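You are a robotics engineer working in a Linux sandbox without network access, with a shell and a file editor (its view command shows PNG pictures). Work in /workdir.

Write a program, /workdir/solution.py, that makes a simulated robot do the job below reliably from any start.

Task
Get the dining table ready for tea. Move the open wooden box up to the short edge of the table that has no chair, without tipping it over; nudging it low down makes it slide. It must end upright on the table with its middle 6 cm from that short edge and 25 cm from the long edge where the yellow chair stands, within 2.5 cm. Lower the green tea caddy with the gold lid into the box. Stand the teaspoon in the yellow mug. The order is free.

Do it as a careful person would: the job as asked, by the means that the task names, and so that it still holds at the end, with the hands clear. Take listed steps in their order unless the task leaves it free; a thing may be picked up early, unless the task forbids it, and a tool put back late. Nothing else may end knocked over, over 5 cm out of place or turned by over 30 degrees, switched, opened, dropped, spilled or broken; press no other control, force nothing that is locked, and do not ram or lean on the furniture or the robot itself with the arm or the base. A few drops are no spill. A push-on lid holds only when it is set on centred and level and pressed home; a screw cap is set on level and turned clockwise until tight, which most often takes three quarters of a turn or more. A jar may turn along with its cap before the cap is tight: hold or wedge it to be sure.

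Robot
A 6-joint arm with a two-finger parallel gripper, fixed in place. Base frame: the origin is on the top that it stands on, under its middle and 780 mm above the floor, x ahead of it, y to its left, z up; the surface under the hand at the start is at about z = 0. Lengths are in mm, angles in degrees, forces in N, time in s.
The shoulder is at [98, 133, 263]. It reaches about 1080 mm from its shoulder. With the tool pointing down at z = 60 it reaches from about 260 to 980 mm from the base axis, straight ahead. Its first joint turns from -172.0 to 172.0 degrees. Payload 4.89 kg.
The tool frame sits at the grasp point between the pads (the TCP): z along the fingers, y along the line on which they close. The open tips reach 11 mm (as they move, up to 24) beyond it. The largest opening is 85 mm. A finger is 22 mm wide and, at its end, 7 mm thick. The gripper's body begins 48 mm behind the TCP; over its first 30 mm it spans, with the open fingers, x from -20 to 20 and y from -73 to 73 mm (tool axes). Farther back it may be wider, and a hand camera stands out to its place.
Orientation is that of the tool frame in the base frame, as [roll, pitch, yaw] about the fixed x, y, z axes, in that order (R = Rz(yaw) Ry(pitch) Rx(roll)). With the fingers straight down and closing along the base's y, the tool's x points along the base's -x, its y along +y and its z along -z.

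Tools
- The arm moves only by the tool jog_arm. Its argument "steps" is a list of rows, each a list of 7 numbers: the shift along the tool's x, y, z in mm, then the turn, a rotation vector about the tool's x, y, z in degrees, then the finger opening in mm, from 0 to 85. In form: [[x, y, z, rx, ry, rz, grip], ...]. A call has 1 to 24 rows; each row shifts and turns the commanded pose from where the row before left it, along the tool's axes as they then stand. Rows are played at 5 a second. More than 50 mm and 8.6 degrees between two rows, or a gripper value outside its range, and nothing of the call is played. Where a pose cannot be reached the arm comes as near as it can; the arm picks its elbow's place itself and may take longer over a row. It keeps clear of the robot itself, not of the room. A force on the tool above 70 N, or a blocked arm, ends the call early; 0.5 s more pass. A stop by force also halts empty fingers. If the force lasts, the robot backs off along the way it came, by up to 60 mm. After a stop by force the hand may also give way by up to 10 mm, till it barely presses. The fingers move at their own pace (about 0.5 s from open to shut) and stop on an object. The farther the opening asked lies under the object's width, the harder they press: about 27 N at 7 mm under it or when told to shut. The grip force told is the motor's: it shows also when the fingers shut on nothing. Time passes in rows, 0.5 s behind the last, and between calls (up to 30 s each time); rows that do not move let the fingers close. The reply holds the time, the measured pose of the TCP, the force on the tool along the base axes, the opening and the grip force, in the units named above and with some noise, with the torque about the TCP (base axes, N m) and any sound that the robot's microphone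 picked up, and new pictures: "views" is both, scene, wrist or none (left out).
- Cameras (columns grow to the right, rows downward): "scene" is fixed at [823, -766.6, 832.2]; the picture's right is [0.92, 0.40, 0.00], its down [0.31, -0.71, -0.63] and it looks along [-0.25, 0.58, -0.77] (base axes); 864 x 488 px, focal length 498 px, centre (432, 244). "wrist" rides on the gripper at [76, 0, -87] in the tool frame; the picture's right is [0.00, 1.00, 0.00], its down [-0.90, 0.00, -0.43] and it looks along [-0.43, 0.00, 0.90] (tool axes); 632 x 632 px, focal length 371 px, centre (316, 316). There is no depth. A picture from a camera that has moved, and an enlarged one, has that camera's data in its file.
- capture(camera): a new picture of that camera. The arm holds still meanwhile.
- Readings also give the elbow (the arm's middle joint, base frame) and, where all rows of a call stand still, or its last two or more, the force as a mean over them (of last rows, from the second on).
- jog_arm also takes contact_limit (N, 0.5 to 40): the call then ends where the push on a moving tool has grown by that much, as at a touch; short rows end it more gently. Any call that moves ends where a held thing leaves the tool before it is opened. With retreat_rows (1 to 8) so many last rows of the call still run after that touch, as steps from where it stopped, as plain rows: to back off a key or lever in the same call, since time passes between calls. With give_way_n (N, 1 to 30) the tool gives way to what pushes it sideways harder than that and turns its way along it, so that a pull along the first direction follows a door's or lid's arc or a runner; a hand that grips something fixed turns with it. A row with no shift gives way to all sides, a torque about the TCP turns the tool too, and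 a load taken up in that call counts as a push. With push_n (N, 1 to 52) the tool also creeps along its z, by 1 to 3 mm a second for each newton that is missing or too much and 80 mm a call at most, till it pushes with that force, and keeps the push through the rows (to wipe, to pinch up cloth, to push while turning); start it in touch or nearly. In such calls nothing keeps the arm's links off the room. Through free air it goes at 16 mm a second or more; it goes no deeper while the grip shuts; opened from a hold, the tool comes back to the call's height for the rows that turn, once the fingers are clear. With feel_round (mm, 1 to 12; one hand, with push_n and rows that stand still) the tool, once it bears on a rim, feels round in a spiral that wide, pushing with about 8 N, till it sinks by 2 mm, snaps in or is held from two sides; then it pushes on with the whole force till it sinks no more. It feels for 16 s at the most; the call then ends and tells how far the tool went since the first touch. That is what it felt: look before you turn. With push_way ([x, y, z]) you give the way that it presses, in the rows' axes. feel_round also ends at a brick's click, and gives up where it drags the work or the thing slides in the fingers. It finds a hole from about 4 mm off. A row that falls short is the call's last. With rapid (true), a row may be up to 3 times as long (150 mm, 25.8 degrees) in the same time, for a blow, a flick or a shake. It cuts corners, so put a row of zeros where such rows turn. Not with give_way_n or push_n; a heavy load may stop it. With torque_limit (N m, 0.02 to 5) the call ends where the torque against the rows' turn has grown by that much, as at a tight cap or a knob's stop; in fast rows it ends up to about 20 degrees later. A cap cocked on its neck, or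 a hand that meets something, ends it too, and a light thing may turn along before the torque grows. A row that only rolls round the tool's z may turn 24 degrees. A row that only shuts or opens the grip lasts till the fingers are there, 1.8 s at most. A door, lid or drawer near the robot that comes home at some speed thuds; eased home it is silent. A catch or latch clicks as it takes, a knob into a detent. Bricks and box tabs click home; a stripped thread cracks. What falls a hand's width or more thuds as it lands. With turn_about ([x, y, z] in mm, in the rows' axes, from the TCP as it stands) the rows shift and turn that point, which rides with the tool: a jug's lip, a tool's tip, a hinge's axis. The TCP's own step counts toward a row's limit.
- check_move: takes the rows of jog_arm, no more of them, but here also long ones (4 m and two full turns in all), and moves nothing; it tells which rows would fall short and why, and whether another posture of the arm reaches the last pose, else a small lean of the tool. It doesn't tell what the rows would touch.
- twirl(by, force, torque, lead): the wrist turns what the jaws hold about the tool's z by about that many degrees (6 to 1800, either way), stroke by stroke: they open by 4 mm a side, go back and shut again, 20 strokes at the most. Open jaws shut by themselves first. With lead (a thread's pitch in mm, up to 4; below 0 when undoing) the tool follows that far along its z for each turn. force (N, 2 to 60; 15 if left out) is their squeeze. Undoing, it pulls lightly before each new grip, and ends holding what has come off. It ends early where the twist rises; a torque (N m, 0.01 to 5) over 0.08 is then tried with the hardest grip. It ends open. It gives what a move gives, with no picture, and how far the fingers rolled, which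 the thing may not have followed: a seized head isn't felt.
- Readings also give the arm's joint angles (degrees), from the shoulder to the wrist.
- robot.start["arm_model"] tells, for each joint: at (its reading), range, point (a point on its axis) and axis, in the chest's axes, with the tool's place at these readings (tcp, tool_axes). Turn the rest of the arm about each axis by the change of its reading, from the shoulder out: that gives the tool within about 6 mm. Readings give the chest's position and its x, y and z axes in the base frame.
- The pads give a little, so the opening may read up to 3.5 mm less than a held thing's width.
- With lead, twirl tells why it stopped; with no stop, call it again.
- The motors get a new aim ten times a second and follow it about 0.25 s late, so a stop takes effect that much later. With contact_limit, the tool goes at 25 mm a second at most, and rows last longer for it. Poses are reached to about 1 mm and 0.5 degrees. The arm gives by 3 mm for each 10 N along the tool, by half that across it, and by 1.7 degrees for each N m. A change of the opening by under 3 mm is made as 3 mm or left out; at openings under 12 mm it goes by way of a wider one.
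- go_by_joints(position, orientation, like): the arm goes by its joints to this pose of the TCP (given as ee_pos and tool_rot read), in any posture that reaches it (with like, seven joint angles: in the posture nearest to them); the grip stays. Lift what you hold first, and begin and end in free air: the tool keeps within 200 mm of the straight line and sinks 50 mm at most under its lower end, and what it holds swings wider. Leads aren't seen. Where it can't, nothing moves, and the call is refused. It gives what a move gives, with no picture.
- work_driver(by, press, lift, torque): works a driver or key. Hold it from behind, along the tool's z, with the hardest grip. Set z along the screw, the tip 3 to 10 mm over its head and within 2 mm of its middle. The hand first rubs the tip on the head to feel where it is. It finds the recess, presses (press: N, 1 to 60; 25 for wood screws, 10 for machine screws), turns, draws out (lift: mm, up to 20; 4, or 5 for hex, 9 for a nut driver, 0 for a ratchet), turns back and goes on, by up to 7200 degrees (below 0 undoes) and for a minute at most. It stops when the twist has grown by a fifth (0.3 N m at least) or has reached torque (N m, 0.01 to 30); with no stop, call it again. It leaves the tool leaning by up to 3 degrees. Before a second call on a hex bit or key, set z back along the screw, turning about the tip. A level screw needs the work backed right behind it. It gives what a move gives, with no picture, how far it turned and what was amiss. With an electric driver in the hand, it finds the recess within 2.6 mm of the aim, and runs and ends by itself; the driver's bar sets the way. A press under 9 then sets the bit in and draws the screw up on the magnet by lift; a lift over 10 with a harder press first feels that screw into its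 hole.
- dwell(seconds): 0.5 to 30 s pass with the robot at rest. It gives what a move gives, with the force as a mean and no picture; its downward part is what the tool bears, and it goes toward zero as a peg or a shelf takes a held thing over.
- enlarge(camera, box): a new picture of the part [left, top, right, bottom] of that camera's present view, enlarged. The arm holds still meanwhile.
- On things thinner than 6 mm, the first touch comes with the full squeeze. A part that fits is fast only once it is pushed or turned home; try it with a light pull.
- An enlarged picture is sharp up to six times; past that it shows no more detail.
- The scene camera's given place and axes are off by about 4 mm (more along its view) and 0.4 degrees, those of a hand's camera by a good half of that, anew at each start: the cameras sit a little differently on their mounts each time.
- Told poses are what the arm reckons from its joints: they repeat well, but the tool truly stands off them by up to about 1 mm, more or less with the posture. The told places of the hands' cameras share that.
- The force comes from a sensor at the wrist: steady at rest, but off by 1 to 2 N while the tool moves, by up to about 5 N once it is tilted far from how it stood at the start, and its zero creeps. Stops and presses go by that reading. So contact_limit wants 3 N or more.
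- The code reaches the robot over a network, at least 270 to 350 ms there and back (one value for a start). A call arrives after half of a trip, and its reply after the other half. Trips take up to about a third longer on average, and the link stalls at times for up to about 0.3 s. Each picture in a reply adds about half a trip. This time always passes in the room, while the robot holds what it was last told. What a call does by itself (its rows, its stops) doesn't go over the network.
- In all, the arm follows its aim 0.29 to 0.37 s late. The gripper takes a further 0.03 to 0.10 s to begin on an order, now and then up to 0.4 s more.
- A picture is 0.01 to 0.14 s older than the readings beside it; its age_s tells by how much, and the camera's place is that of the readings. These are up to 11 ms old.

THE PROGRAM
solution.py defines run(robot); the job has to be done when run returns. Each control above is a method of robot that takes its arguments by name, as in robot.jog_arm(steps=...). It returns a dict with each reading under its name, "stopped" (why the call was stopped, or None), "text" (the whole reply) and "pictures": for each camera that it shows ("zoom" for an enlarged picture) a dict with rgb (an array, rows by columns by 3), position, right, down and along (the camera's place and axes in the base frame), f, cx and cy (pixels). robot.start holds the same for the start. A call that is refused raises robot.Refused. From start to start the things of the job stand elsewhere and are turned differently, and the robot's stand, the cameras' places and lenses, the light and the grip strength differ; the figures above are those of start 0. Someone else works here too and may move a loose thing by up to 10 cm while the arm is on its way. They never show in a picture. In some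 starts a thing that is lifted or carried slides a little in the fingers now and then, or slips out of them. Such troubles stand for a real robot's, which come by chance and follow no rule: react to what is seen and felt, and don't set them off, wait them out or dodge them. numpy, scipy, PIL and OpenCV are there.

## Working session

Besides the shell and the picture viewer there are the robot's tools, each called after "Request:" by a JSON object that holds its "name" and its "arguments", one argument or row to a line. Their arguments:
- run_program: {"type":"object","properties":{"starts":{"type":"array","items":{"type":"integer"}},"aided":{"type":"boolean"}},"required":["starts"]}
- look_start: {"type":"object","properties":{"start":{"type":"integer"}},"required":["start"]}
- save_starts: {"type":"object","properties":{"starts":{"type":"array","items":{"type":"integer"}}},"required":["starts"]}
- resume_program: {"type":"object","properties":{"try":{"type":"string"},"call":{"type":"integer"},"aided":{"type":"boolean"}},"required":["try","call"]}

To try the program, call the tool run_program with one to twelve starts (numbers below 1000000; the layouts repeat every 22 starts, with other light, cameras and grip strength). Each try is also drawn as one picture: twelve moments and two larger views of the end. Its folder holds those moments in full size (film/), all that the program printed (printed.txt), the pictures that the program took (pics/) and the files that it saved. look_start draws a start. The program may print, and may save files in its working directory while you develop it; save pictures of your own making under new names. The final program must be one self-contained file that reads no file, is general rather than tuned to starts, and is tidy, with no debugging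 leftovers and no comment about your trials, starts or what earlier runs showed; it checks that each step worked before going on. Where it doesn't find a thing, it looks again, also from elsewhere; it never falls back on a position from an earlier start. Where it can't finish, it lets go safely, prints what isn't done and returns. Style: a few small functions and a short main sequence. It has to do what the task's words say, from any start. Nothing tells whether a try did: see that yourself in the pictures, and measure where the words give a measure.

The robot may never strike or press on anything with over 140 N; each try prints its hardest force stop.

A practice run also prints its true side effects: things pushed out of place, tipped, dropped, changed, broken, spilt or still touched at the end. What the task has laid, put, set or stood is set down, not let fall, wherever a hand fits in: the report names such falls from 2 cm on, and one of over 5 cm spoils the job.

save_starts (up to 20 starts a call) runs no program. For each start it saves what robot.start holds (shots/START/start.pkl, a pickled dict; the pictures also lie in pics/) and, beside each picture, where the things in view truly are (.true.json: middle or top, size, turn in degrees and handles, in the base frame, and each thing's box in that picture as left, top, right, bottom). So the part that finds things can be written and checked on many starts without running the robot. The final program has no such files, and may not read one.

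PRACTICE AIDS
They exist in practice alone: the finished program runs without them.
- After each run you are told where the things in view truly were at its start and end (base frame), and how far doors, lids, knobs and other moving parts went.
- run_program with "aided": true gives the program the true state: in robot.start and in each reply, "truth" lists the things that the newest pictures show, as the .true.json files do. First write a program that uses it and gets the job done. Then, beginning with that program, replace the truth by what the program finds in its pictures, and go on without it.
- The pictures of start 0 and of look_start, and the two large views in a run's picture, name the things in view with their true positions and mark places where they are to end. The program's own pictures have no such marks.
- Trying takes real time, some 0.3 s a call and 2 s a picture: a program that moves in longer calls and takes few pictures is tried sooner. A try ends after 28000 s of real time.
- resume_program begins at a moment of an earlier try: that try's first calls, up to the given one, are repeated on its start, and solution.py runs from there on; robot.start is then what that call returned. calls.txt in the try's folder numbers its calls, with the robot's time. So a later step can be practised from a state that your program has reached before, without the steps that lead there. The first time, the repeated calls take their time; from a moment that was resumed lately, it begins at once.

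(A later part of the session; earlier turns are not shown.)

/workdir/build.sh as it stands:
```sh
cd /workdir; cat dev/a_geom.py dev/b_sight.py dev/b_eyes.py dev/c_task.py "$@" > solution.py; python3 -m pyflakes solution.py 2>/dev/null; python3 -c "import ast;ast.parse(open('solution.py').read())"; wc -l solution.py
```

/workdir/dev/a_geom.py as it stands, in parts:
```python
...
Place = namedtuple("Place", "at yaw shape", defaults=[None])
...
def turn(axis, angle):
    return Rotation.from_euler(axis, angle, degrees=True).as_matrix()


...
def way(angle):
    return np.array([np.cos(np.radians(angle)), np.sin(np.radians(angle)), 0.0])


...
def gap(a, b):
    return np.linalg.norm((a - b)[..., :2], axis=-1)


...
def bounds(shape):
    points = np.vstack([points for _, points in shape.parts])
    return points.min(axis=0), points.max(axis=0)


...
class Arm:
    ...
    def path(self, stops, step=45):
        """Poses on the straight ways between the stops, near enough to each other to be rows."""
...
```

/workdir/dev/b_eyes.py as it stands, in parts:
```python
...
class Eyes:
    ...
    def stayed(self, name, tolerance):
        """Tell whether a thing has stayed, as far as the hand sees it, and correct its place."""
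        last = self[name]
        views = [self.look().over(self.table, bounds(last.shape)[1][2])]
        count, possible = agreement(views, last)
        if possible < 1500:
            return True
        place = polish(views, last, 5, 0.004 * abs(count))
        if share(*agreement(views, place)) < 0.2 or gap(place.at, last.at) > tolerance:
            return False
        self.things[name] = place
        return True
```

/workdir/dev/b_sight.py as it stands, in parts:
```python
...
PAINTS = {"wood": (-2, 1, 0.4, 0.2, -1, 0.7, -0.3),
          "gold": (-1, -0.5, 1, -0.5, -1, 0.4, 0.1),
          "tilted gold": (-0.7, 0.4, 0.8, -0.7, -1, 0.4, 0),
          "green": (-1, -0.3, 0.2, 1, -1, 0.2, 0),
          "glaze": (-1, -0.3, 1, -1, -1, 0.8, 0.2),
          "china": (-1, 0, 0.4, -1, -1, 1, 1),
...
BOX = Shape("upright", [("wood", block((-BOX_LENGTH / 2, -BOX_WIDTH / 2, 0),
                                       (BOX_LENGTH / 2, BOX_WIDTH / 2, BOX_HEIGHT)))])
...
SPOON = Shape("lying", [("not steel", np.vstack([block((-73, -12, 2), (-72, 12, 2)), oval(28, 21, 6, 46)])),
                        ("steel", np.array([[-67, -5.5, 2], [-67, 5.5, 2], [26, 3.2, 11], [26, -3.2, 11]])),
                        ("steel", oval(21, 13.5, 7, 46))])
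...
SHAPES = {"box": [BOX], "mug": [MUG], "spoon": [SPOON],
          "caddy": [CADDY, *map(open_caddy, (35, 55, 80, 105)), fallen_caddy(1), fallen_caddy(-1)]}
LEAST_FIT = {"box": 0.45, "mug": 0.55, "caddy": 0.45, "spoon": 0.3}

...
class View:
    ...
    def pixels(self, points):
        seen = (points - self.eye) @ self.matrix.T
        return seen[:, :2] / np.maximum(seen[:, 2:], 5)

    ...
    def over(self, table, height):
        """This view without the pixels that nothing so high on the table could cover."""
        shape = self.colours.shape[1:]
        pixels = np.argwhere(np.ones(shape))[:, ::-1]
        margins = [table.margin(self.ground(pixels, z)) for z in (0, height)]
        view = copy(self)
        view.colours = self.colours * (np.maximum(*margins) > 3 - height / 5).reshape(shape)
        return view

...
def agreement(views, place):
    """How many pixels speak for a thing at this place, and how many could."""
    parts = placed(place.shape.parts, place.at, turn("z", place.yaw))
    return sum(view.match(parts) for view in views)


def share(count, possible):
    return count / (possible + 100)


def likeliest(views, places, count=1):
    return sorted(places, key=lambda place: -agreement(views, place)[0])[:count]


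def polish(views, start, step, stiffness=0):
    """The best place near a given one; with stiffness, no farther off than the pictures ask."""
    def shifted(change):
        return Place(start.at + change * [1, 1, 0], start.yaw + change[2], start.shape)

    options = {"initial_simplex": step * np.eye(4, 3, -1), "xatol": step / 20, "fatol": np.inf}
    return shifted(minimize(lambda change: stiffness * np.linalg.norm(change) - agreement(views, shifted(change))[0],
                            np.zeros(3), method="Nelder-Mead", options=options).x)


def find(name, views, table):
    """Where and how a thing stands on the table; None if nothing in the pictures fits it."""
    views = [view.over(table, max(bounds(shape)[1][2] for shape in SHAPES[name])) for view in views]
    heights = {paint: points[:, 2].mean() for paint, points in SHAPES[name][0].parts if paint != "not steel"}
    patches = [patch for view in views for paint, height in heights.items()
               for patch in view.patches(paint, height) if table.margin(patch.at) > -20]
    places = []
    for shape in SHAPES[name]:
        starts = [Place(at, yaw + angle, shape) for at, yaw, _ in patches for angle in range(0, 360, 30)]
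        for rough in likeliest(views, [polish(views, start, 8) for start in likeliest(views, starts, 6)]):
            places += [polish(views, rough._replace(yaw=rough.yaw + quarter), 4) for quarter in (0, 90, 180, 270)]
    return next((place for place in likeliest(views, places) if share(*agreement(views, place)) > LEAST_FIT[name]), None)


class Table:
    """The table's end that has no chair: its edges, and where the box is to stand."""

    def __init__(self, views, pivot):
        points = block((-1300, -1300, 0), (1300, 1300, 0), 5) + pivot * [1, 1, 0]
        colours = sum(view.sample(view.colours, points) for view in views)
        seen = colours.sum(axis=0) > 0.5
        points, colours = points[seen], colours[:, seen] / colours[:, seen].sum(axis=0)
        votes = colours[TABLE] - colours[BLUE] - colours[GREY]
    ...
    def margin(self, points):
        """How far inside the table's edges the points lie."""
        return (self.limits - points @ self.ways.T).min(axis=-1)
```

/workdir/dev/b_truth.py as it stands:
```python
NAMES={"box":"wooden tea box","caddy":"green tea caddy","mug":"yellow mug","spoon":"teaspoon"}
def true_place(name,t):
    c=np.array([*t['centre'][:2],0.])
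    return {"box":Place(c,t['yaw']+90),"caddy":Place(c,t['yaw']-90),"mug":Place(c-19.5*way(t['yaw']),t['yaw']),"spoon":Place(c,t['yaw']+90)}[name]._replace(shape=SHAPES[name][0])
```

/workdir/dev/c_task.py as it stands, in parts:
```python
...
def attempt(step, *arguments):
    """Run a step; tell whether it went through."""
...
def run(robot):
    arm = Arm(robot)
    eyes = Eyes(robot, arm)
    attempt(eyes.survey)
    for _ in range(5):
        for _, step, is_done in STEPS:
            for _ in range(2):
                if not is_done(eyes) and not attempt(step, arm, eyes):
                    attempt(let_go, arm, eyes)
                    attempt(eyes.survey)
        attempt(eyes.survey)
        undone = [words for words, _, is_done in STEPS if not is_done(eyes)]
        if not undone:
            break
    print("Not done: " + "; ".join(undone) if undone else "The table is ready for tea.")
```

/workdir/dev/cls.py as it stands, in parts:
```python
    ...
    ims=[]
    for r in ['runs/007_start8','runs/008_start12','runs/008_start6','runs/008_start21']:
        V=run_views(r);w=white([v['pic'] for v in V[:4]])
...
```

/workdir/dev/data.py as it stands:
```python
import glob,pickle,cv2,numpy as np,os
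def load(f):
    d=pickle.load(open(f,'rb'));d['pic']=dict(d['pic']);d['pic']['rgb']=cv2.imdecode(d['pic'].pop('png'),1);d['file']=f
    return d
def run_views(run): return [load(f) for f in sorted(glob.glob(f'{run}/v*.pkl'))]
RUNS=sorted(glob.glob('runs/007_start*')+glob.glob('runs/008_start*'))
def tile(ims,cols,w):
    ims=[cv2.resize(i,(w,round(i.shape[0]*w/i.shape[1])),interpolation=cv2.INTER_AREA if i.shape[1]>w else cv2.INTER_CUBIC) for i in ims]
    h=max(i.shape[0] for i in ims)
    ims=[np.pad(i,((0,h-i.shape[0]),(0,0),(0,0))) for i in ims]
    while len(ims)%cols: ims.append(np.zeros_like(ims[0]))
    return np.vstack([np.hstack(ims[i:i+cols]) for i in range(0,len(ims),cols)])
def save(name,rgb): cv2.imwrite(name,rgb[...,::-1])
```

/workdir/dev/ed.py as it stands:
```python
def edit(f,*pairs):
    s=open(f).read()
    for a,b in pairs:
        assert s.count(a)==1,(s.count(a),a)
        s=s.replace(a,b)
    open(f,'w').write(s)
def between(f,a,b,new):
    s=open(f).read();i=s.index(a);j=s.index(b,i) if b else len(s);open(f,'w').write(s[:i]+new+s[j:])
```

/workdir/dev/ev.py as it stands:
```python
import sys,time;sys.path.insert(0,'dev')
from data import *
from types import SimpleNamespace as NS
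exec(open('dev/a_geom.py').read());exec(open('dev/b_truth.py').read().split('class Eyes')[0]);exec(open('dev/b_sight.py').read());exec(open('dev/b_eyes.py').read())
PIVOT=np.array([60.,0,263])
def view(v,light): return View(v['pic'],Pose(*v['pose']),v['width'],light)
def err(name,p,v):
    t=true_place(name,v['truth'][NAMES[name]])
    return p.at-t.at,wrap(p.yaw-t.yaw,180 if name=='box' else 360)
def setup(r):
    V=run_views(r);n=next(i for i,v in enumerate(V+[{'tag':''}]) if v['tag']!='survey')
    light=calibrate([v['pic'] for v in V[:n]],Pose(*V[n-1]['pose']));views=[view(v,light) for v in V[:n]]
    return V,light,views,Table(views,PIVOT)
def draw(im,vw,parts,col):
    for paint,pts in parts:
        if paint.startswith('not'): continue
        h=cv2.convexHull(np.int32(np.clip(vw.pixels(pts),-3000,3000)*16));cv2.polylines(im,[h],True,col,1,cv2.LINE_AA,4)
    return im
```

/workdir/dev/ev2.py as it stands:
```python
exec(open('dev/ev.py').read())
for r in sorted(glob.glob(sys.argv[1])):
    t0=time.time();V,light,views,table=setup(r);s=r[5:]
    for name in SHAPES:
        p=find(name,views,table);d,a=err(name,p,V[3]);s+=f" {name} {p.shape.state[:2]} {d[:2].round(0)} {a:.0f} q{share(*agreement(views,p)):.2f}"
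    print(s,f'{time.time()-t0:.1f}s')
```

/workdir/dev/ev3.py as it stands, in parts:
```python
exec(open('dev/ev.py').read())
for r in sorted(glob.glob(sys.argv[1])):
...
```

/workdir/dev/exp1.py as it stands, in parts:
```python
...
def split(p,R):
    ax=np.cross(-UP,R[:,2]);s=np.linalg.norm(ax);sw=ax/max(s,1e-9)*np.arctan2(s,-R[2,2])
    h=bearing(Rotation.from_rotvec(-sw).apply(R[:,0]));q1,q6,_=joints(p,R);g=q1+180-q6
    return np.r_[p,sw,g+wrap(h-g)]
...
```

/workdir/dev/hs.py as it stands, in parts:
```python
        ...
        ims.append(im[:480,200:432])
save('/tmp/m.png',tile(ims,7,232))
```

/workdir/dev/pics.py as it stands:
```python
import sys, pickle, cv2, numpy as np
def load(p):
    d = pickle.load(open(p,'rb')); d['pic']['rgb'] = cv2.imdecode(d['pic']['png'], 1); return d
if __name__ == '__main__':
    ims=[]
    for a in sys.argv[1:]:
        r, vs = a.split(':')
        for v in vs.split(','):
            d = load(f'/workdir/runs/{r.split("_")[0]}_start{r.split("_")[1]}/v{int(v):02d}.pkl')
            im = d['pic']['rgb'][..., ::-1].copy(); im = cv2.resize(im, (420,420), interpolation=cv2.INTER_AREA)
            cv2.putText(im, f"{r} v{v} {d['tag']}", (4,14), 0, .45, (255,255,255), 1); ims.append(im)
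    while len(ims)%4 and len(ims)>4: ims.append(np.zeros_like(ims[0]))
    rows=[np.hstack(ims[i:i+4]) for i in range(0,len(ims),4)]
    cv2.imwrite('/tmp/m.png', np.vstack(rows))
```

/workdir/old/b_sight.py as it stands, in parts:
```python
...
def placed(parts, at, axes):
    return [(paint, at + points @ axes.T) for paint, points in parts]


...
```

```bash
cd /workdir && cat > dev/oc.py <<'E'
exec(open('dev/ev.py').read())
for r in ('runs/007_start11','runs/007_start8'):
    V,light,views,table=setup(r);name='spoon';shape=SPOON
    print(len(views),table.limits)
    views = [view.over(table, 11) for view in views]
    t=true_place(name,V[3]['truth'][NAMES[name]]);print('true',t.at,t.yaw,agreement(views,t),agreement(views,polish(views,t,4)))
    patches = [patch for view in views for patch in view.patches('steel', 7) if table.margin(patch.at) > -20]
    print([(p.at[:2].round(),round(p.yaw)) for p in patches])
    starts = [Place(at, yaw + angle, shape) for at, yaw, _ in patches for angle in range(0, 360, 30)]
    for s in likeliest(views,starts,6):
        p=polish(views,s,8);print(s.at.round(),round(s.yaw),agreement(views,s).round(),p.at.round(),round(p.yaw),agreement(views,p).round())
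E
python3 dev/oc.py
```

```text
4 [803.88004359 384.67440341 173.11995641 901.32559659]
true [ 794. -385.    0.] -37.0 [ 658.57827711 1083.        ] [ 842.93756932 1077.        ]
[(array([880., -34.]), 15), (array([ 450., -328.]), 27), (array([909., -54.]), 75), (array([893., 223.]), 44), (array([ 805., -384.]), 44), (array([394.,  52.]), 0), (array([1135., -160.]), 58), (array([909., -29.]), 86), (array([ 461., -296.]), 27), (array([ 588., -394.]), 44), (array([ 751., -199.]), 45), (array([ 596., -354.]), 45), (array([1149.,  -47.]), 44), (array([ 499., -265.]), 28), (array([ 614., -339.]), 45), (array([ 650., -623.]), 44)]
[1149.  -47.    0.] 134 [ 91. 647.] [1153.  -48.    0.] 134 [188. 572.]
[ 650. -623.    0.] 44 [ 73. 810.] [ 654. -622.    0.] 43 [161. 658.]
[1149.  -47.    0.] 314 [ 72. 654.] [1159.  -53.    0.] 312 [219. 552.]
[ 650. -623.    0.] 224 [ 66. 792.] [ 656. -620.    0.] 223 [165. 667.]
[ 596. -354.    0.] 135 [ -89. 2492.] [ 595. -349.    0.] 132 [ -12. 2527.]
[893. 223.   0.] 314 [-116.  824.] [895. 228.   0.] 315 [ 64. 557.]
4 [753.91271191 378.36018873 221.08728809 853.63981127]
true [ 962. -139.    0.] 49.0 [-152.94290924  945.        ] [624.77149409 930.99998474]
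[(array([ 403., -371.]), 78), (array([ 615., -396.]), 47), (array([ 605., -601.]), 43), (array([ 368., -390.]), 77), (array([837., -30.]), 85), (array([ 561., -560.]), 11), (array([1065., -112.]), 86), (array([ 756., -260.]), 45), (array([753., -97.]), 38), (array([834., -55.]), 76), (array([785., 105.]), 43), (array([ 809., -407.]), 43), (array([ 963., -137.]), 44), (array([ 413., -369.]), 21), (array([ 586., -451.]), 45), (array([813., -40.]), 15), (array([773., 278.]), 43)]
[ 809. -407.    0.] 223 [ 35. 989.] [ 813. -407.    0.] 224 [155. 745.]
[ 809. -407.    0.] 43 [ 31. 983.] [ 811. -407.    0.] 44 [182. 811.]
[773. 278.   0.] 313 [-16. 811.] [772. 284.   0.] 312 [112. 581.]
[773. 278.   0.] 133 [-32. 820.] [761. 295.   0.] 133 [ 85. 592.]
[ 605. -601.    0.] 223 [-82. 796.] [ 610. -601.    0.] 224 [ 51. 560.]
[ 605. -601.    0.] 43 [-91. 806.] [ 611. -600.    0.] 44 [ 63. 536.]
```

```bash
cd /workdir && python3 - <<'E'
import sys;sys.path.insert(0,'dev')
from ed import *
between('dev/b_sight.py','def likeliest(','def polish(','''def likeliest(views, places):
    return max(places, key=lambda place: agreement(views, place)[0], default=None)


''')
between('dev/b_sight.py','def find(','class Table:','''def find(name, views, table):
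    """Where and how a thing stands on the table; None if nothing in the pictures fits it."""
    views = [view.over(table, max(bounds(shape)[1][2] for shape in SHAPES[name])) for view in views]
    heights = {paint: points[:, 2].mean() for paint, points in SHAPES[name][0].parts if paint != "not steel"}
    patches = [patch for view in views for paint, height in heights.items()
               for patch in view.patches(paint, height) if table.margin(patch.at) > 0]
    places = []
    for shape in SHAPES[name]:
        starts = [likeliest(views, [Place(at, yaw + angle, shape) for angle in range(0, 360, 30)])
                  for at, yaw, _ in patches]
        starts.sort(key=lambda start: -agreement(views, start)[0])
        roughs = [polish(views, start, 8) for start in starts[:36 // len(SHAPES[name])]]
        if rough := likeliest(views, [rough for rough in roughs if table.margin(rough.at) > 12]):
            places += [polish(views, rough._replace(yaw=rough.yaw + quarter), 4) for quarter in (0, 90, 180, 270)]
    best = likeliest(views, places)
    return best if best and share(*agreement(views, best)) > LEAST_FIT[name] else None


''')
edit('dev/b_sight.py',('"spoon": 0.3}','"spoon": 0.35}'),('[:6]:','[:8]:'))
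E
(python3 dev/ev2.py 'runs/00[78]_start*' > /tmp/a.txt &  python3 dev/ev2.py 'runs/015_start*'; wait); cat /tmp/a.txt
```

```text
015_start1 box up [-2. -2.] -0 q0.94 mug up [-2. -3.] 0 q0.91 spoon ly [-2. -2.] -1 q0.74 caddy sh [-2. -4.] 1 q0.86 9.8s
015_start15 box up [3. 2.] 0 q0.95 mug up [ 1. -0.] 0 q0.93 spoon ly [3. 4.] 0 q0.62 caddy sh [ 2. -1.] 1 q0.86 8.8s
015_start21 box up [-0.  4.] 1 q0.92 mug up [2. 3.] -1 q0.91 spoon ly [-0.  2.] 0 q0.71 caddy sh [1. 2.] 0 q0.82 9.6s
015_start7 box up [-6.  5.] -0 q0.87 mug up [-4.  3.] -1 q0.81 spoon ly [-4.  3.] 0 q0.70 caddy sh [-3.  2.] -1 q0.72 9.9s
007_start1 box up [-1. -2.] -0 q0.94 mug up [-1. -3.] -0 q0.91 spoon ly [-2. -1.] -1 q0.72 caddy sh [-1. -4.] 1 q0.86 9.2s
007_start11 box up [ 3. -1.] -1 q0.91 mug up [ 4. -2.] -1 q0.91 spoon ly [ 5. -3.] 0 q0.71 caddy sh [ 3. -3.] 0 q0.81 8.9s
007_start21 box up [-1.  4.] 0 q0.91 mug up [2. 2.] 0 q0.91 spoon ly [-0.  2.] -0 q0.70 caddy sh [0. 2.] 1 q0.83 8.3s
007_start8 box up [ 3. -2.] -0 q0.91 mug up [ 5. -1.] -0 q0.89 spoon ly [ 6. -1.] 0 q0.61 caddy sh [ 3. -3.] -1 q0.86 9.2s
008_start0 box up [-5.  0.] 0 q0.85 mug up [-4. -3.] 1 q0.86 spoon ly [-2. -4.] 0 q0.52 caddy sh [-2. -3.] 0 q0.75 5.8s
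008_start10 box up [ 3. -1.] -1 q0.76 mug up [ 2. -1.] -1 q0.86 spoon ly [ 2. -1.] 0 q0.69 caddy sh [ 0. -1.] -2 q0.74 4.3s
008_start12 box up [ 0. -0.] -0 q0.90 mug up [ 1. -0.] 0 q0.92 spoon ly [ 2. -0.] 1 q0.64 caddy sh [-0.  0.] 1 q0.82 4.8s
008_start13 box up [-0. -2.] -0 q0.92 mug up [-1. -3.] 1 q0.92 spoon ly [-1. -0.] -1 q0.78 caddy sh [-0. -1.] -1 q0.81 4.3s
008_start14 box up [-3. -1.] -0 q0.90 mug up [ 1. -2.] 0 q0.85 spoon ly [-1. -3.] 1 q0.61 caddy sh [-0. -6.] 3 q0.72 4.6s
008_start2 box up [ 1. -3.] -0 q0.83 mug up [ 3. -3.] -0 q0.85 spoon ly [ 2. -6.] 1 q0.71 caddy sh [-2. -2.] 1 q0.81 4.1s
008_start21 box up [-0.  3.] 0 q0.92 mug up [2. 2.] 0 q0.91 spoon ly [-1.  2.] 0 q0.71 caddy sh [0. 2.] 0 q0.82 4.8s
008_start3 box up [-1.  2.] -0 q0.85 mug up [-1. -1.] -2 q0.87 spoon ly [-0. -1.] 1 q0.58 caddy sh [ 1. -2.] -0 q0.79 4.5sTraceback (most recent call last):
  File "/workdir/dev/ev2.py", line 5, in <module>
    p=find(name,views,table);d,a=err(name,p,V[3]);s+=f" {name} {p.shape.state[:2]} {d[:2].round(0)} {a:.0f} q{share(*agreement(views,p)):.2f}"
                                 ~~~^^^^^^^^^^^^^
  File "<string>", line 9, in err
AttributeError: 'NoneType' object has no attribute 'at'
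```

```bash
cd /workdir && cat > dev/oc.py <<'E'
exec(open('dev/ev.py').read())
ims=[]
for r in sys.argv[1:]:
    V,light,views,table=setup(r);name='spoon';shape=SPOON
    print([(n,find(n,views,table) is not None) for n in SHAPES])
    views = [view.over(table, 11) for view in views]
    t=true_place(name,V[3]['truth'][NAMES[name]]);print('true',t.at,t.yaw,agreement(views,t),agreement(views,polish(views,t,4)))
    patches = [patch for view in views for patch in view.patches('steel', 7) if gap(patch.at,t.at)<100]
    print([(p.at[:2].round(),round(p.yaw)) for p in patches])
    for v,vw in zip(V,views):
        c=vw.pixels(t.at[None])[0].astype(int)
        if c.min()<60 or c.max()>570: continue
        m=np.uint8(np.clip(np.tensordot(PAINTS['steel'], vw.colours, 1)*127+127,0,255))
        ims+=[v['pic']['rgb'][c[1]-60:c[1]+60,c[0]-60:c[0]+60],np.dstack([m]*3)[c[1]-60:c[1]+60,c[0]-60:c[0]+60]]
save('/tmp/m.png',tile(ims,4,300))
E
python3 dev/oc.py runs/008_start4; python3 dev/ev2.py 'runs/008_start[569]'
```

```text
[('box', True), ('mug', True), ('spoon', False), ('caddy', True)]
true [ 883. -324.    0.] -24.0 [438.39733028 911.        ] [474.67945766 913.99998474]
[(array([ 811., -386.]), 44)]
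008_start5 box up [-0.  2.] -0 q0.90 mug up [-0. -1.] 3 q0.84 spoon ly [-1. -1.] -2 q0.51 caddy sh [1. 1.] -1 q0.77 5.1s
008_start6 box up [-1.  2.] -0 q0.93 mug up [0. 3.] -2 q0.83 spoon ly [-1.  3.] 0 q0.60 caddy sh [-2.  1.] -1 q0.61 4.7s
008_start9 box up [-3.  0.] -0 q0.91 mug up [-3. -1.] 1 q0.92 spoon ly [-2.  1.] 0 q0.77 caddy sh [-2.  1.] 0 q0.80 4.6s
```

View /tmp/m.png

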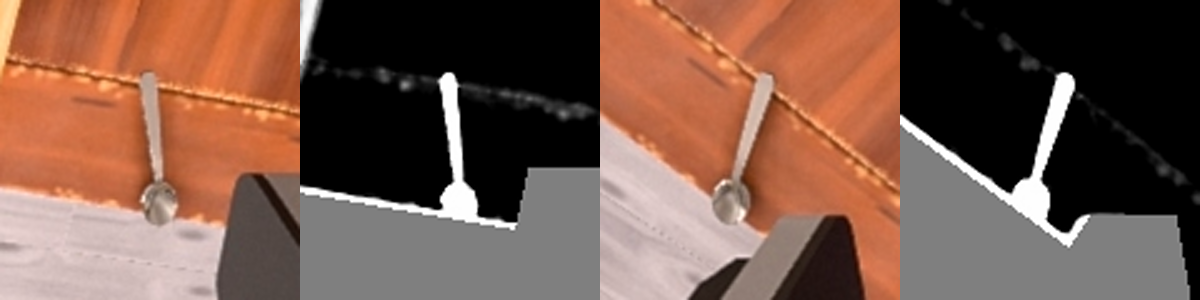

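```bash
cd /workdir && python3 - <<'E'
import sys;sys.path.insert(0,'dev')
from ed import *
edit('dev/b_sight.py',('> 3 - height / 5)','> max(12 - height / 3, -14))'))
E
sed -i 's/s+=f" {name} {p.shape.state\[:2\]} {d\[:2\].round(0)} {a:.0f} q{share(\*agreement(views,p)):.2f}"/s+=f" {name[0]}{p.shape.state[0]} {np.linalg.norm(d):.0f},{a:.0f} q{share(*agreement(views,p)):.2f}"/' dev/ev2.py
(python3 dev/ev2.py 'runs/008_start[2-9]*' > /tmp/a.txt &  python3 dev/ev2.py 'runs/008_start[01]*';python3 dev/ev2.py 'runs/007_start*'; wait); cat /tmp/a.txt; python3 dev/pics.py 015_15:30,33 >/dev/null;  cat > dev/oc.py <<'E'
exec(open('dev/ev.py').read())
ims=[]
for r,ks in (('runs/015_start15',(30,33)),('runs/015_start1',(27,33))):
    V,light,views,table=setup(r);B={v['file'][-7:-4]:v for v in V}
    for k in ks:
        v=B[f'v{k}'];vw=view(v,light).over(table,85);t=true_place('box',v['truth'][NAMES['box']])
        m=np.uint8(np.clip(np.tensordot(PAINTS['wood'], vw.colours, 1)*80+160,0,255));im=np.dstack([m]*3)
        ims.append(draw(im,vw,placed(BOX.parts,t.at,turn('z',t.yaw)),(255,0,0)))
        print(r,k,t,v['pose'][0],[round(share(*agreement([vw],t._replace(at=t.at+d*way(t.yaw+a)))),2) for d in (0,30,60) for a in (0,90,180,270)]) if 0 else print([round(share(*agreement([vw],t._replace(at=t.at+d*way(t.yaw+a)))),2) for d in (0,30,60) for a in (0,90,180,270)])
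save('/tmp/m.png',tile(ims,4,400))
E
python3 dev/oc.py
```

```text
008_start0 bu 5,0 q0.85 mu 5,1 q0.86 sl 4,0 q0.52 cs 4,0 q0.75 9.1s
008_start10 bu 3,-1 q0.76 mu 2,-1 q0.86 sl 2,0 q0.69 cs 1,-2 q0.74 8.5s
008_start12 bu 0,-0 q0.90 mu 1,0 q0.92 sl 2,1 q0.64 cs 0,1 q0.82 8.3s
008_start13 bu 2,-0 q0.92 mu 3,1 q0.92 sl 1,-1 q0.78 cs 1,-1 q0.81 8.0s
008_start14 bu 3,-0 q0.90 mu 2,0 q0.85 sl 3,1 q0.61 cs 6,3 q0.72 9.6s
007_start1 bu 2,-0 q0.94 mu 3,-0 q0.91 sl 2,-1 q0.72 cs 4,1 q0.86 8.1s
007_start11 bu 3,-1 q0.91 mu 4,-1 q0.91 sl 6,0 q0.71 cs 4,0 q0.81 6.8s
007_start21 bu 4,0 q0.91 mu 3,0 q0.91 sl 2,-0 q0.70 cs 2,1 q0.83 4.1s
007_start8 bu 3,-0 q0.91 mu 6,-0 q0.89 sl 6,0 q0.61 cs 4,-1 q0.86 4.6s
008_start2 bu 3,-0 q0.83 mu 4,-0 q0.85 sl 6,1 q0.71 cs 3,1 q0.81 7.7s
008_start21 bu 3,0 q0.92 mu 3,0 q0.91 sl 2,0 q0.71 cs 2,0 q0.82 7.7s
008_start3 bu 2,-0 q0.85 mu 1,-2 q0.87 sl 1,1 q0.58 cs 2,-0 q0.79 9.7s
008_start4 bu 4,-0 q0.92 mu 3,2 q0.89 sl 3,1 q0.39 cs 4,3 q0.74 8.4s
008_start5 bu 2,-0 q0.90 mu 1,3 q0.84 sl 1,-2 q0.51 cs 1,-1 q0.77 10.1s
008_start6 bu 2,-0 q0.93 mu 3,-2 q0.83 sl 3,0 q0.60 cs 3,-1 q0.61 7.5s
008_start9 bu 3,-0 q0.91 mu 3,1 q0.92 sl 2,0 q0.77 cs 2,0 q0.80 5.7s
[np.float64(0.99), np.float64(0.99), np.float64(0.99), np.float64(0.99), np.float64(0.69), np.float64(0.31), np.float64(0.92), np.float64(0.99), np.float64(0.69), np.float64(-0.29), np.float64(0.92), np.float64(0.99)]
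[np.float64(0.98), np.float64(0.98), np.float64(0.98), np.float64(0.98), np.float64(0.88), np.float64(0.47), np.float64(0.94), np.float64(1.0), np.float64(0.86), np.float64(-0.1), np.float64(0.94), np.float64(0.99)]
[np.float64(0.98), np.float64(0.98), np.float64(0.98), np.float64(0.98), np.float64(0.55), np.float64(0.97), np.float64(0.99), np.float64(0.98), np.float64(-0.3), np.float64(0.64), np.float64(0.99), np.float64(0.85)]
[np.float64(0.98), np.float64(0.98), np.float64(0.98), np.float64(0.98), np.float64(0.78), np.float64(0.17), np.float64(0.86), np.float64(0.99), np.float64(0.78), np.float64(-0.44), np.float64(0.86), np.float64(0.99)]
```

View /tmp/m.png

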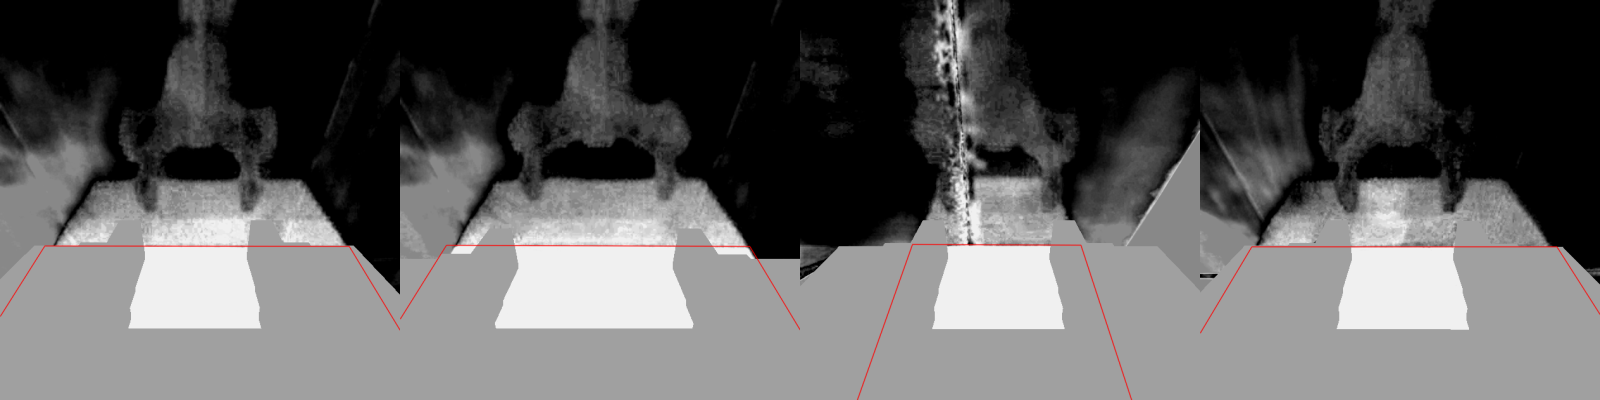

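```bash
cd /workdir && python3 - <<'E'
import sys;sys.path.insert(0,'dev')
from ed import *
between('dev/b_sight.py','def polish(','def find(','''def polish(views, start, step, stiffness=0, bar=0):
    """The best place near a given one; each mm off costs the stiffness, each pixel the bar."""
    def shifted(change):
        return Place(start.at + change * [1, 1, 0], start.yaw + change[2], start.shape)

    def cost(change):
        return stiffness * np.linalg.norm(change) + agreement(views, shifted(change)) @ [-1, bar]

    options = {"initial_simplex": step * np.eye(4, 3, -1), "xatol": step / 20, "fatol": np.inf}
    return shifted(minimize(cost, np.zeros(3), method="Nelder-Mead", options=options).x)


''')
edit('dev/b_eyes.py',('polish(views, last, 5, 0.004 * abs(count))','polish(views, last, 5, 0.004 * abs(count), max(0, 0.6 * count / possible))'))
edit('dev/b_sight.py',('"spoon": 0.35}','"spoon": 0.33}'))
edit('dev/ev3.py',('c,_=agreement(vs,last);p=polish(vs,last,5,0.004*abs(c))','c,P=agreement(vs,last);p=polish(vs,last,5,0.004*abs(c),max(0,.6*c/P))'))
E
cat > dev/ev3.py <<'E'
exec(open('dev/ev.py').read())
for r in sorted(glob.glob(sys.argv[1])):
    V,light,views,table=setup(r);s=r[5:]
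    for v in V[:70]:
        if not v['tag'].startswith('stayed'): continue
        n=v['tag'].split()[1]
        t=true_place(n,v['truth'][NAMES[n]]);vs=[view(v,light).over(table,bounds(t.shape)[1][2])]
        last=t._replace(at=t.at+[2,1,0]);c,P=agreement(vs,last)
        if P<1500: s+=' -';continue
        p0=polish(vs,last,5,0.004*abs(c));p=polish(vs,last,5,0.004*abs(c),max(0,.6*c/P))
        s+=f" {n[0]}{'L' if v['pose'][0][2]<80 else ''}{gap(p0.at,t.at):.0f}/{gap(p.at,t.at):.0f}"
    print(s)
E
python3 dev/ev3.py 'runs/015_start*'; python3 dev/ev3.py 'runs/008_start[0-4]'; sh build.sh dev/z_log.py
```

```text
015_start1 s1/1 sL1/1 - c3/4 cL5/8 b3/3 b3/3 b3/3 bL2/1 b3/3 bL2/1 b3/3 bL2/2 b2/3 bL2/2 s2/2 sL2/2 m2/2 m2/2
015_start15 s2/2 sL2/2 m4/3 m2/2 c4/5 cL4/5 b4/4 b3/3 b2/2 bL2/2 b1/3 bL28/2 b1/2 bL26/2 s2/2 sL2/2 m3/3 m2/2 s1/1 sL2/2 m3/3 m2/2
015_start21 s1/1 sL1/1 s2/2 sL2/2 b2/2 bL2/2 s1/2 sL2/1 m2/2 m2/1 c2/2 cL2/2 b3/2 b2/2
015_start7 s4/4 sL4/4 m1/2 m4/3
008_start0 s1/1 sL0/0 m1/0 m1/1 c2/2 cL2/2 b1/1 b2/1 b1/1
008_start2 s3/4 sL4/4 m2/2 m3/3 c3/3 cL3/3 b2/3 b1/1 b2/2
008_start3 s2/2 sL2/2 m2/2 m1/2 c3/3 cL5/5 b3/3 b1/2 b3/4
008_start4 s4/5 sL5/5 m5/5 m6/5 c0/1 cL1/1 b2/2 b2/2 b2/1
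1001 solution.py
```

Request:
{"name": "run_program", "arguments": {
  "starts": [1,7,15,21],
  "aided": true
}}

```text
start 1: the program crashed; ended at 104 s after 45 calls; force stops 0; side effects: green tea caddy is still touched; green tea caddy lid is still touched; picture: runs/016_start1/film.png
truly, at the start (base frame, mm): wooden tea box middle [588.0, -498.0, 43.0], turned -45.0 degrees; dining table top [258.0, 39.0, 0.0], turned -47.0 degrees; green tea caddy middle [308.0, -474.0, 48.0], turned 19.0 degrees; teaspoon middle [506.0, -344.0, 6.0], turned 75.0 degrees; yellow mug middle [777.0, -98.0, 46.0], turned -45.0 degrees; green tea caddy lid middle [308.0, -475.0, 100.0], turned to -0.0 degrees (shut 0.0, open 110.0)
truly, at the end (base frame, mm): wooden tea box middle [588.0, -498.0, 43.0], turned -45.0 degrees; dining table top [258.0, 39.0, 0.0], turned -47.0 degrees; green tea caddy middle [307.0, -475.0, 152.0], turned 19.0 degrees; teaspoon middle [783.0, -87.0, 65.0], turned 82.0 degrees; yellow mug middle [777.0, -98.0, 46.0], turned -45.0 degrees; green tea caddy lid middle [308.0, -475.0, 205.0], turned to 0.3 degrees (shut 0.0, open 110.0)
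truly, parts that move: green tea caddy lid turns from 0 (shut) to 110 (open) degrees: -0 at the start, -0 to 0.3 on the way, 0.3 at the end
Traceback (most recent call last):
  File "solution.py", line 957, in run
    if not is_done(eyes) and not attempt(step, arm, eyes):
                                 ~~~~~~~^^^^^^^^^^^^^^^^^
  File "solution.py", line 1001, in attempt
    r = _attempt(step, *a); _log('==', step.__name__, r); return r
  File "solution.py", line 943, in attempt
    step(*arguments)
    ~~~~^^^^^^^^^^^^
  File "solution.py", line 774, in lower_caddy
    eyes.look()
    ~~~~~~~~~^^
  File "solution.py", line 558, in look
    arm, view = self.arm, View(*self.shoot(), self.calibration)
                                ~~~~~~~~~~^^
  File "solution.py", line 976, in _dev_shoot
    ch = [f"[{k.split()[-1]} {t['centre']} y{t['yaw']} t{t['tilt']}]" for k, t in _T.items() if k in old and 'centre' in t and np.abs(np.subtract(t['centre'], old[k]['centre'])).max() > 2]
                                             ~^^^^^^^
KeyError: 'yaw'

start 7: the program crashed; ended at 187 s after 83 calls; force stops 0; side effects: none; picture: runs/016_start7/film.png
truly, at the start (base frame, mm): wooden tea box middle [644.0, -526.0, 43.0], turned -45.0 degrees; dining table top [329.0, 39.0, 0.0], turned -46.0 degrees; green tea caddy middle [343.0, -549.0, 48.0], turned -86.0 degrees; teaspoon middle [733.0, -288.0, 6.0], turned -17.0 degrees; yellow mug middle [848.0, -98.0, 46.0], turned -45.0 degrees; green tea caddy lid middle [343.0, -550.0, 100.0], turned to -0.0 degrees (shut 0.0, open 110.0)
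truly, at the end (base frame, mm): wooden tea box middle [644.0, -526.0, 43.0], turned -45.0 degrees; dining table top [329.0, 39.0, 0.0], turned -46.0 degrees; green tea caddy middle [319.0, -551.0, 48.0], turned -83.0 degrees; teaspoon middle [851.0, -86.0, 64.0], turned 83.0 degrees; yellow mug middle [848.0, -98.0, 46.0], turned -45.0 degrees; green tea caddy lid middle [318.0, -551.0, 100.0], turned to -0.0 degrees (shut 0.0, open 110.0)
truly, parts that move: green tea caddy lid turns from 0 (shut) to 110 (open) degrees: -0 at the start, -0 to 0.2 on the way, -0 at the end
Trouble: the spoon slipped out of the fingers.
Trouble: the caddy slipped out of the fingers.
Traceback (most recent call last):
  File "solution.py", line 959, in run
    attempt(eyes.survey)
    ~~~~~~~^^^^^^^^^^^^^
  File "solution.py", line 1001, in attempt
    r = _attempt(step, *a); _log('==', step.__name__, r); return r
  File "solution.py", line 943, in attempt
    step(*arguments)
    ~~~~^^^^^^^^^^^^
  File "solution.py", line 585, in survey
    views = self.sweep(radius, height, np.linspace(-widest, widest, count))
  File "solution.py", line 576, in sweep
    shots.append(self.shoot())
                 ~~~~~~~~~~^^
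  File "solution.py", line 976, in _dev_shoot
    ch = [f"[{k.split()[-1]} {t['centre']} y{t['yaw']} t{t['tilt']}]" for k, t in _T.items() if k in old and 'centre' in t and np.abs(np.subtract(t['centre'], old[k]['centre'])).max() > 2]
                                             ~^^^^^^^
KeyError: 'yaw'

start 15: the program crashed; ended at 108 s after 46 calls; force stops 0; side effects: green tea caddy is still touched; green tea caddy lid is still touched; picture: runs/016_start15/film.png
truly, at the start (base frame, mm): wooden tea box middle [539.0, -153.0, 43.0], turned -45.0 degrees; dining table top [329.0, 110.0, 0.0], turned -46.0 degrees; green tea caddy middle [292.0, -472.0, 48.0], turned -76.0 degrees; teaspoon middle [853.0, -306.0, 6.0], turned -49.0 degrees; yellow mug middle [848.0, -27.0, 46.0], turned -45.0 degrees; green tea caddy lid middle [291.0, -473.0, 100.0], turned to -0.0 degrees (shut 0.0, open 110.0)
truly, at the end (base frame, mm): wooden tea box middle [539.0, -153.0, 43.0], turned -45.0 degrees; dining table top [329.0, 110.0, 0.0], turned -46.0 degrees; green tea caddy middle [292.0, -475.0, 152.0], turned -75.0 degrees; teaspoon middle [852.0, -16.0, 64.0], turned 85.0 degrees; yellow mug middle [848.0, -27.0, 46.0], turned -45.0 degrees; green tea caddy lid middle [291.0, -475.0, 205.0], turned to 0.6 degrees (shut 0.0, open 110.0)
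truly, parts that move: green tea caddy lid turns from 0 (shut) to 110 (open) degrees: -0 at the start, -0 to 0.6 on the way, 0.6 at the end
Traceback (most recent call last):
  File "solution.py", line 957, in run
    if not is_done(eyes) and not attempt(step, arm, eyes):
                                 ~~~~~~~^^^^^^^^^^^^^^^^^
  File "solution.py", line 1001, in attempt
    r = _attempt(step, *a); _log('==', step.__name__, r); return r
  File "solution.py", line 943, in attempt
    step(*arguments)
    ~~~~^^^^^^^^^^^^
  File "solution.py", line 774, in lower_caddy
    eyes.look()
    ~~~~~~~~~^^
  File "solution.py", line 558, in look
    arm, view = self.arm, View(*self.shoot(), self.calibration)
                                ~~~~~~~~~~^^
  File "solution.py", line 976, in _dev_shoot
    ch = [f"[{k.split()[-1]} {t['centre']} y{t['yaw']} t{t['tilt']}]" for k, t in _T.items() if k in old and 'centre' in t and np.abs(np.subtract(t['centre'], old[k]['centre'])).max() > 2]
                                             ~^^^^^^^
KeyError: 'yaw'

start 21: the program crashed; ended at 248 s after 103 calls; force stops 0; side effects: green tea caddy is still touched; green tea caddy lid is still touched; picture: runs/016_start21/film.png
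truly, at the start (base frame, mm): wooden tea box middle [857.0, -436.0, 43.0], turned -45.0 degrees; dining table top [400.0, 39.0, 0.0], turned -47.0 degrees; green tea caddy middle [361.0, -571.0, 48.0], turned -121.0 degrees; teaspoon middle [761.0, -260.0, 6.0], turned 101.0 degrees; yellow mug middle [918.0, -98.0, 46.0], turned -45.0 degrees; green tea caddy lid middle [361.0, -570.0, 100.0], turned to -0.0 degrees (shut 0.0, open 110.0)
truly, at the end (base frame, mm): wooden tea box middle [678.0, -586.0, 43.0], turned -47.0 degrees; dining table top [400.0, 39.0, 0.0], turned -47.0 degrees; green tea caddy middle [362.0, -569.0, 152.0], turned -121.0 degrees; teaspoon middle [923.0, -85.0, 64.0], turned 85.0 degrees; yellow mug middle [918.0, -98.0, 46.0], turned -45.0 degrees; green tea caddy lid middle [362.0, -568.0, 205.0], turned to 0.2 degrees (shut 0.0, open 110.0)
truly, parts that move: green tea caddy lid turns from 0 (shut) to 110 (open) degrees: -0 at the start, -0 to 0.2 on the way, 0.2 at the end
Trouble: there is no room to lower the caddy into the box.
Trouble: there is no room to lower the caddy into the box.
Traceback (most recent call last):
  File "solution.py", line 957, in run
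    if not is_done(eyes) and not attempt(step, arm, eyes):
                                 ~~~~~~~^^^^^^^^^^^^^^^^^
  File "solution.py", line 1001, in attempt
    r = _attempt(step, *a); _log('==', step.__name__, r); return r
  File "solution.py", line 943, in attempt
    step(*arguments)
    ~~~~^^^^^^^^^^^^
  File "solution.py", line 774, in lower_caddy
    eyes.look()
    ~~~~~~~~~^^
  File "solution.py", line 558, in look
    arm, view = self.arm, View(*self.shoot(), self.calibration)
                                ~~~~~~~~~~^^
  File "solution.py", line 976, in _dev_shoot
    ch = [f"[{k.split()[-1]} {t['centre']} y{t['yaw']} t{t['tilt']}]" for k, t in _T.items() if k in old and 'centre' in t and np.abs(np.subtract(t['centre'], old[k]['centre'])).max() > 2]
                                             ~^^^^^^^
KeyError: 'yaw'
```

```bash
cd /workdir && python3 - <<'E'
import sys;sys.path.insert(0,'dev')
from ed import *
edit('dev/z_log.py',("y{t['yaw']} t{t['tilt']}","y{t.get('yaw')} t{t.get('tilt')}"))
edit('dev/c_task.py',('''            for _ in range(2):
                if not is_done(eyes) and not attempt(step, arm, eyes):
                    attempt(let_go, arm, eyes)
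                    attempt(eyes.survey)
''','''            if not is_done(eyes) and not attempt(step, arm, eyes):
                attempt(let_go, arm, eyes)
                attempt(eyes.survey)
'''))
E
sh build.sh dev/z_log.py; cut -c1-140 runs/016_start7/log.txt | grep -v "^v.. survey"
```

```text
1000 solution.py
    find caddy [ 340.2 -547.5] -176.2 shut 0.72
    find spoon [ 729.1 -284.9] 72.5 lying 0.7
    find mug [829.9 -81. ] -46.9 upright 0.77
    find box [ 639.2 -521.6] -134.9 upright 0.87
== survey True
v06 inspect mug<stand_spoon 30 [864 -81 261] 85.2
    find mug [832.6 -83.2] -45.9 upright 0.86
v07 stayed spoon<stand_spoon 37 [ 718 -321  134] 32.0
    stayed True [ 730.2 -285.1] 73.0 lying
    feel False left [ 0.2  0.3 -0.1] F[0.1, -1.0, 0.6] w32.0
v08 stayed spoon<stand_spoon 44 [ 719 -321   38] 32.0
    stayed True [ 730.5 -285.3] 73.0 lying
    feel True left [ 0.1 -0.2  6. ] F[0.7, -0.6, 1.0] w32.0
== stand_spoon False
== let_go True
    find caddy [ 339.4 -547.3] -177.1 shut 0.72
    find spoon [ 717.2 -300.1] 81.9 lying 0.71
    find mug [829.5 -81.2] -46.5 upright 0.83
    find box [ 639.1 -521.4] -135.2 upright 0.85
== survey True
v14 inspect mug<stand_spoon 89 [860 -84 259] 85.2
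    find mug [832.6 -83.3] -47.0 upright 0.87
v15 stayed spoon<stand_spoon 96 [ 712 -338  135] 32.5
    stayed True [ 718.6 -300.3] 81.7 lying
    feel False left [ 0.2 -0.3 -0.2] F[1.0, -0.5, 0.0] w32.5
v16 stayed spoon<stand_spoon 103 [ 713 -338   38] 32.5 [teaspoon [657.0, -346.0, 6.0] y-1.0 t0]
    stayed False [ 718.6 -300.3] 81.7 lying
v17 inspect spoon<stand_spoon 109 [ 746 -314  260] 32.5
    find spoon [ 653.7 -344.5] 89.3 lying 0.81
v18 stayed spoon<stand_spoon 113 [ 654 -374  130] 32.5
    stayed True [ 654.  -343.7] 89.5 lying
    feel False left [-0.5 -0.3 -0.6] F[0.6, -0.7, 0.9] w32.5
v19 stayed spoon<stand_spoon 121 [ 653 -378   36] 32.5
    stayed True [ 653.7 -344. ] 89.5 lying
    feel True left [ 0.7 -0.8  5.8] F[0.0, 0.3, 1.3] w32.5
v20 stayed mug<stand_spoon 134 [838 -84 222] 10.5 [teaspoon [844.0, -84.0, 185.0] y83.0 t70]
    spoon_fit same
    stayed True [832.2 -84.4] -46.9 upright
    feel False left [0.1 0.3 0.9] F[-0.6, -1.0, -0.2] w10.5
v21 stayed mug<stand_spoon 141 [837 -85 136] 10.5 [teaspoon [843.0, -85.0, 100.0] y84.0 t70]
    spoon_fit SLID [34. -0. 24.] -> [-10.  -0.  88.]
    stayed True [832.  -86.3] -46.6 upright
    feel True left [-0.7  0.1 17.8] F[-1.1, 0.1, 0.1] w10.5
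v22 inspect mug<stand_spoon 153 [862 -90 260] 32.5 [teaspoon [851.0, -86.0, 64.0] y83.0 t61]
    find mug [832.5 -82.9] -7.4 upright 0.78
    floor_pattern 0.099
== stand_spoon True
v23 inspect box<lower_caddy 157 [ 662 -542  260] 32.5
    find box [ 641.2 -524. ] 45.4 upright 0.86
v24 inspect caddy<lower_caddy 161 [ 353 -574  261] 32.5
    find caddy [ 340.  -548.3] -175.3 shut 0.94
v25 stayed caddy<lower_caddy 168 [ 340 -548  140] 85.2
    stayed True [ 342.2 -549.4] -175.2 shut
    feel False left [0.1 0.4 0.1] F[0.5, -0.2, 0.2] w85.2
v26 stayed caddy<lower_caddy 174 [ 342 -549   75] 85.2
    stayed True [ 343.6 -549.2] -175.5 shut
== lower_caddy False
== let_go True
```

Request:
{"name": "run_program", "arguments": {
  "starts": [1,7,15,9],
  "aided": true
}}

```text
start 1: the program ran to its end; ended at 211 s after 89 calls; force stops 0; side effects: none; picture: runs/017_start1/film.png
truly, at the start (base frame, mm): wooden tea box middle [588.0, -498.0, 43.0], turned -45.0 degrees; dining table top [258.0, 39.0, 0.0], turned -47.0 degrees; green tea caddy middle [308.0, -474.0, 48.0], turned 19.0 degrees; teaspoon middle [506.0, -344.0, 6.0], turned 75.0 degrees; yellow mug middle [777.0, -98.0, 46.0], turned -45.0 degrees; green tea caddy lid middle [308.0, -475.0, 100.0], turned to -0.0 degrees (shut 0.0, open 110.0)
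truly, at the end (base frame, mm): wooden tea box middle [532.0, -588.0, 43.0], turned -46.0 degrees; dining table top [258.0, 39.0, 0.0], turned -47.0 degrees; green tea caddy middle [530.0, -589.0, 54.0], turned 43.0 degrees; teaspoon middle [782.0, -88.0, 65.0], turned 81.0 degrees; yellow mug middle [777.0, -98.0, 46.0], turned -45.0 degrees
truly, parts that move: green tea caddy lid turns from 0 (shut) to 110 (open) degrees: -0 at the start, -0 to 0.2 on the way, -0 at the end
The table is ready for tea.

start 7: the program ran to its end; ended at 876 s after 371 calls; force stops 0; side effects: none; picture: runs/017_start7/film.png
truly, at the start (base frame, mm): wooden tea box middle [644.0, -526.0, 43.0], turned -45.0 degrees; dining table top [329.0, 39.0, 0.0], turned -46.0 degrees; green tea caddy middle [343.0, -549.0, 48.0], turned -86.0 degrees; teaspoon middle [733.0, -288.0, 6.0], turned -17.0 degrees; yellow mug middle [848.0, -98.0, 46.0], turned -45.0 degrees; green tea caddy lid middle [343.0, -550.0, 100.0], turned to -0.0 degrees (shut 0.0, open 110.0)
truly, at the end (base frame, mm): wooden tea box middle [601.0, -583.0, 43.0], turned -46.0 degrees; dining table top [329.0, 39.0, 0.0], turned -46.0 degrees; green tea caddy middle [599.0, -581.0, 54.0], turned -137.0 degrees; teaspoon middle [833.0, -70.0, 94.0], turned 4.0 degrees; yellow mug middle [848.0, -98.0, 46.0], turned -45.0 degrees
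truly, parts that move: green tea caddy lid turns from 0 (shut) to 110 (open) degrees: -0 at the start, -0 to -0 on the way, -0 at the end
Trouble: the arm fell short of its aim.
Trouble: the spoon is nowhere to be seen.
Trouble: the arm fell short of its aim.
Trouble: the arm fell short of its aim.
Trouble: the spoon is nowhere to be seen.
Trouble: the arm fell short of its aim.
Trouble: the arm fell short of its aim.
Trouble: the spoon is nowhere to be seen.
Trouble: the arm fell short of its aim.
Trouble: the arm fell short of its aim.
Trouble: the spoon is nowhere to be seen.
Trouble: the arm fell short of its aim.
Trouble: the arm fell short of its aim.
Not done: stand the teaspoon in the mug

start 15: the program ran to its end; ended at 362 s after 136 calls; force stops 0; side effects: none; picture: runs/017_start15/film.png
truly, at the start (base frame, mm): wooden tea box middle [539.0, -153.0, 43.0], turned -45.0 degrees; dining table top [329.0, 110.0, 0.0], turned -46.0 degrees; green tea caddy middle [292.0, -472.0, 48.0], turned -76.0 degrees; teaspoon middle [853.0, -306.0, 6.0], turned -49.0 degrees; yellow mug middle [848.0, -27.0, 46.0], turned -45.0 degrees; green tea caddy lid middle [291.0, -473.0, 100.0], turned to -0.0 degrees (shut 0.0, open 110.0)
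truly, at the end (base frame, mm): wooden tea box middle [607.0, -514.0, 43.0], turned -46.0 degrees; dining table top [329.0, 110.0, 0.0], turned -46.0 degrees; green tea caddy middle [609.0, -511.0, 54.0], turned 44.0 degrees; teaspoon middle [854.0, -16.0, 66.0], turned 80.0 degrees; yellow mug middle [848.0, -27.0, 46.0], turned -45.0 degrees
truly, parts that move: green tea caddy lid turns from 0 (shut) to 110 (open) degrees: -0 at the start, -0 to 0.7 on the way, -0 at the end
Trouble: the spoon did not come to stand.
The table is ready for tea.

start 9: the program ran to its end; ended at 449 s after 200 calls; force stops 0; side effects: none; picture: runs/017_start9/film.png
truly, at the start (base frame, mm): wooden tea box middle [524.0, -430.0, 43.0], turned -45.0 degrees; dining table top [364.0, 74.0, 0.0], turned -46.0 degrees; green tea caddy middle [394.0, -541.0, 48.0], turned -121.0 degrees; teaspoon middle [584.0, -164.0, 6.0], turned 20.0 degrees; yellow mug middle [883.0, -62.0, 46.0], turned -45.0 degrees
truly, at the end (base frame, mm): wooden tea box middle [638.0, -550.0, 43.0], turned -46.0 degrees; dining table top [364.0, 74.0, 0.0], turned -46.0 degrees; green tea caddy middle [637.0, -551.0, 54.0], turned -136.0 degrees; teaspoon middle [887.0, -50.0, 64.0], turned 85.0 degrees; yellow mug middle [883.0, -62.0, 46.0], turned -45.0 degrees
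truly, parts that move: green tea caddy lid turns from 0 (shut) to 110 (open) degrees: -0 at the start, -0 to 25.1 on the way, 0 at the end
Trouble: the spoon slipped out of the fingers.
Trouble: the way to the box is blocked.
The table is ready for tea.
```

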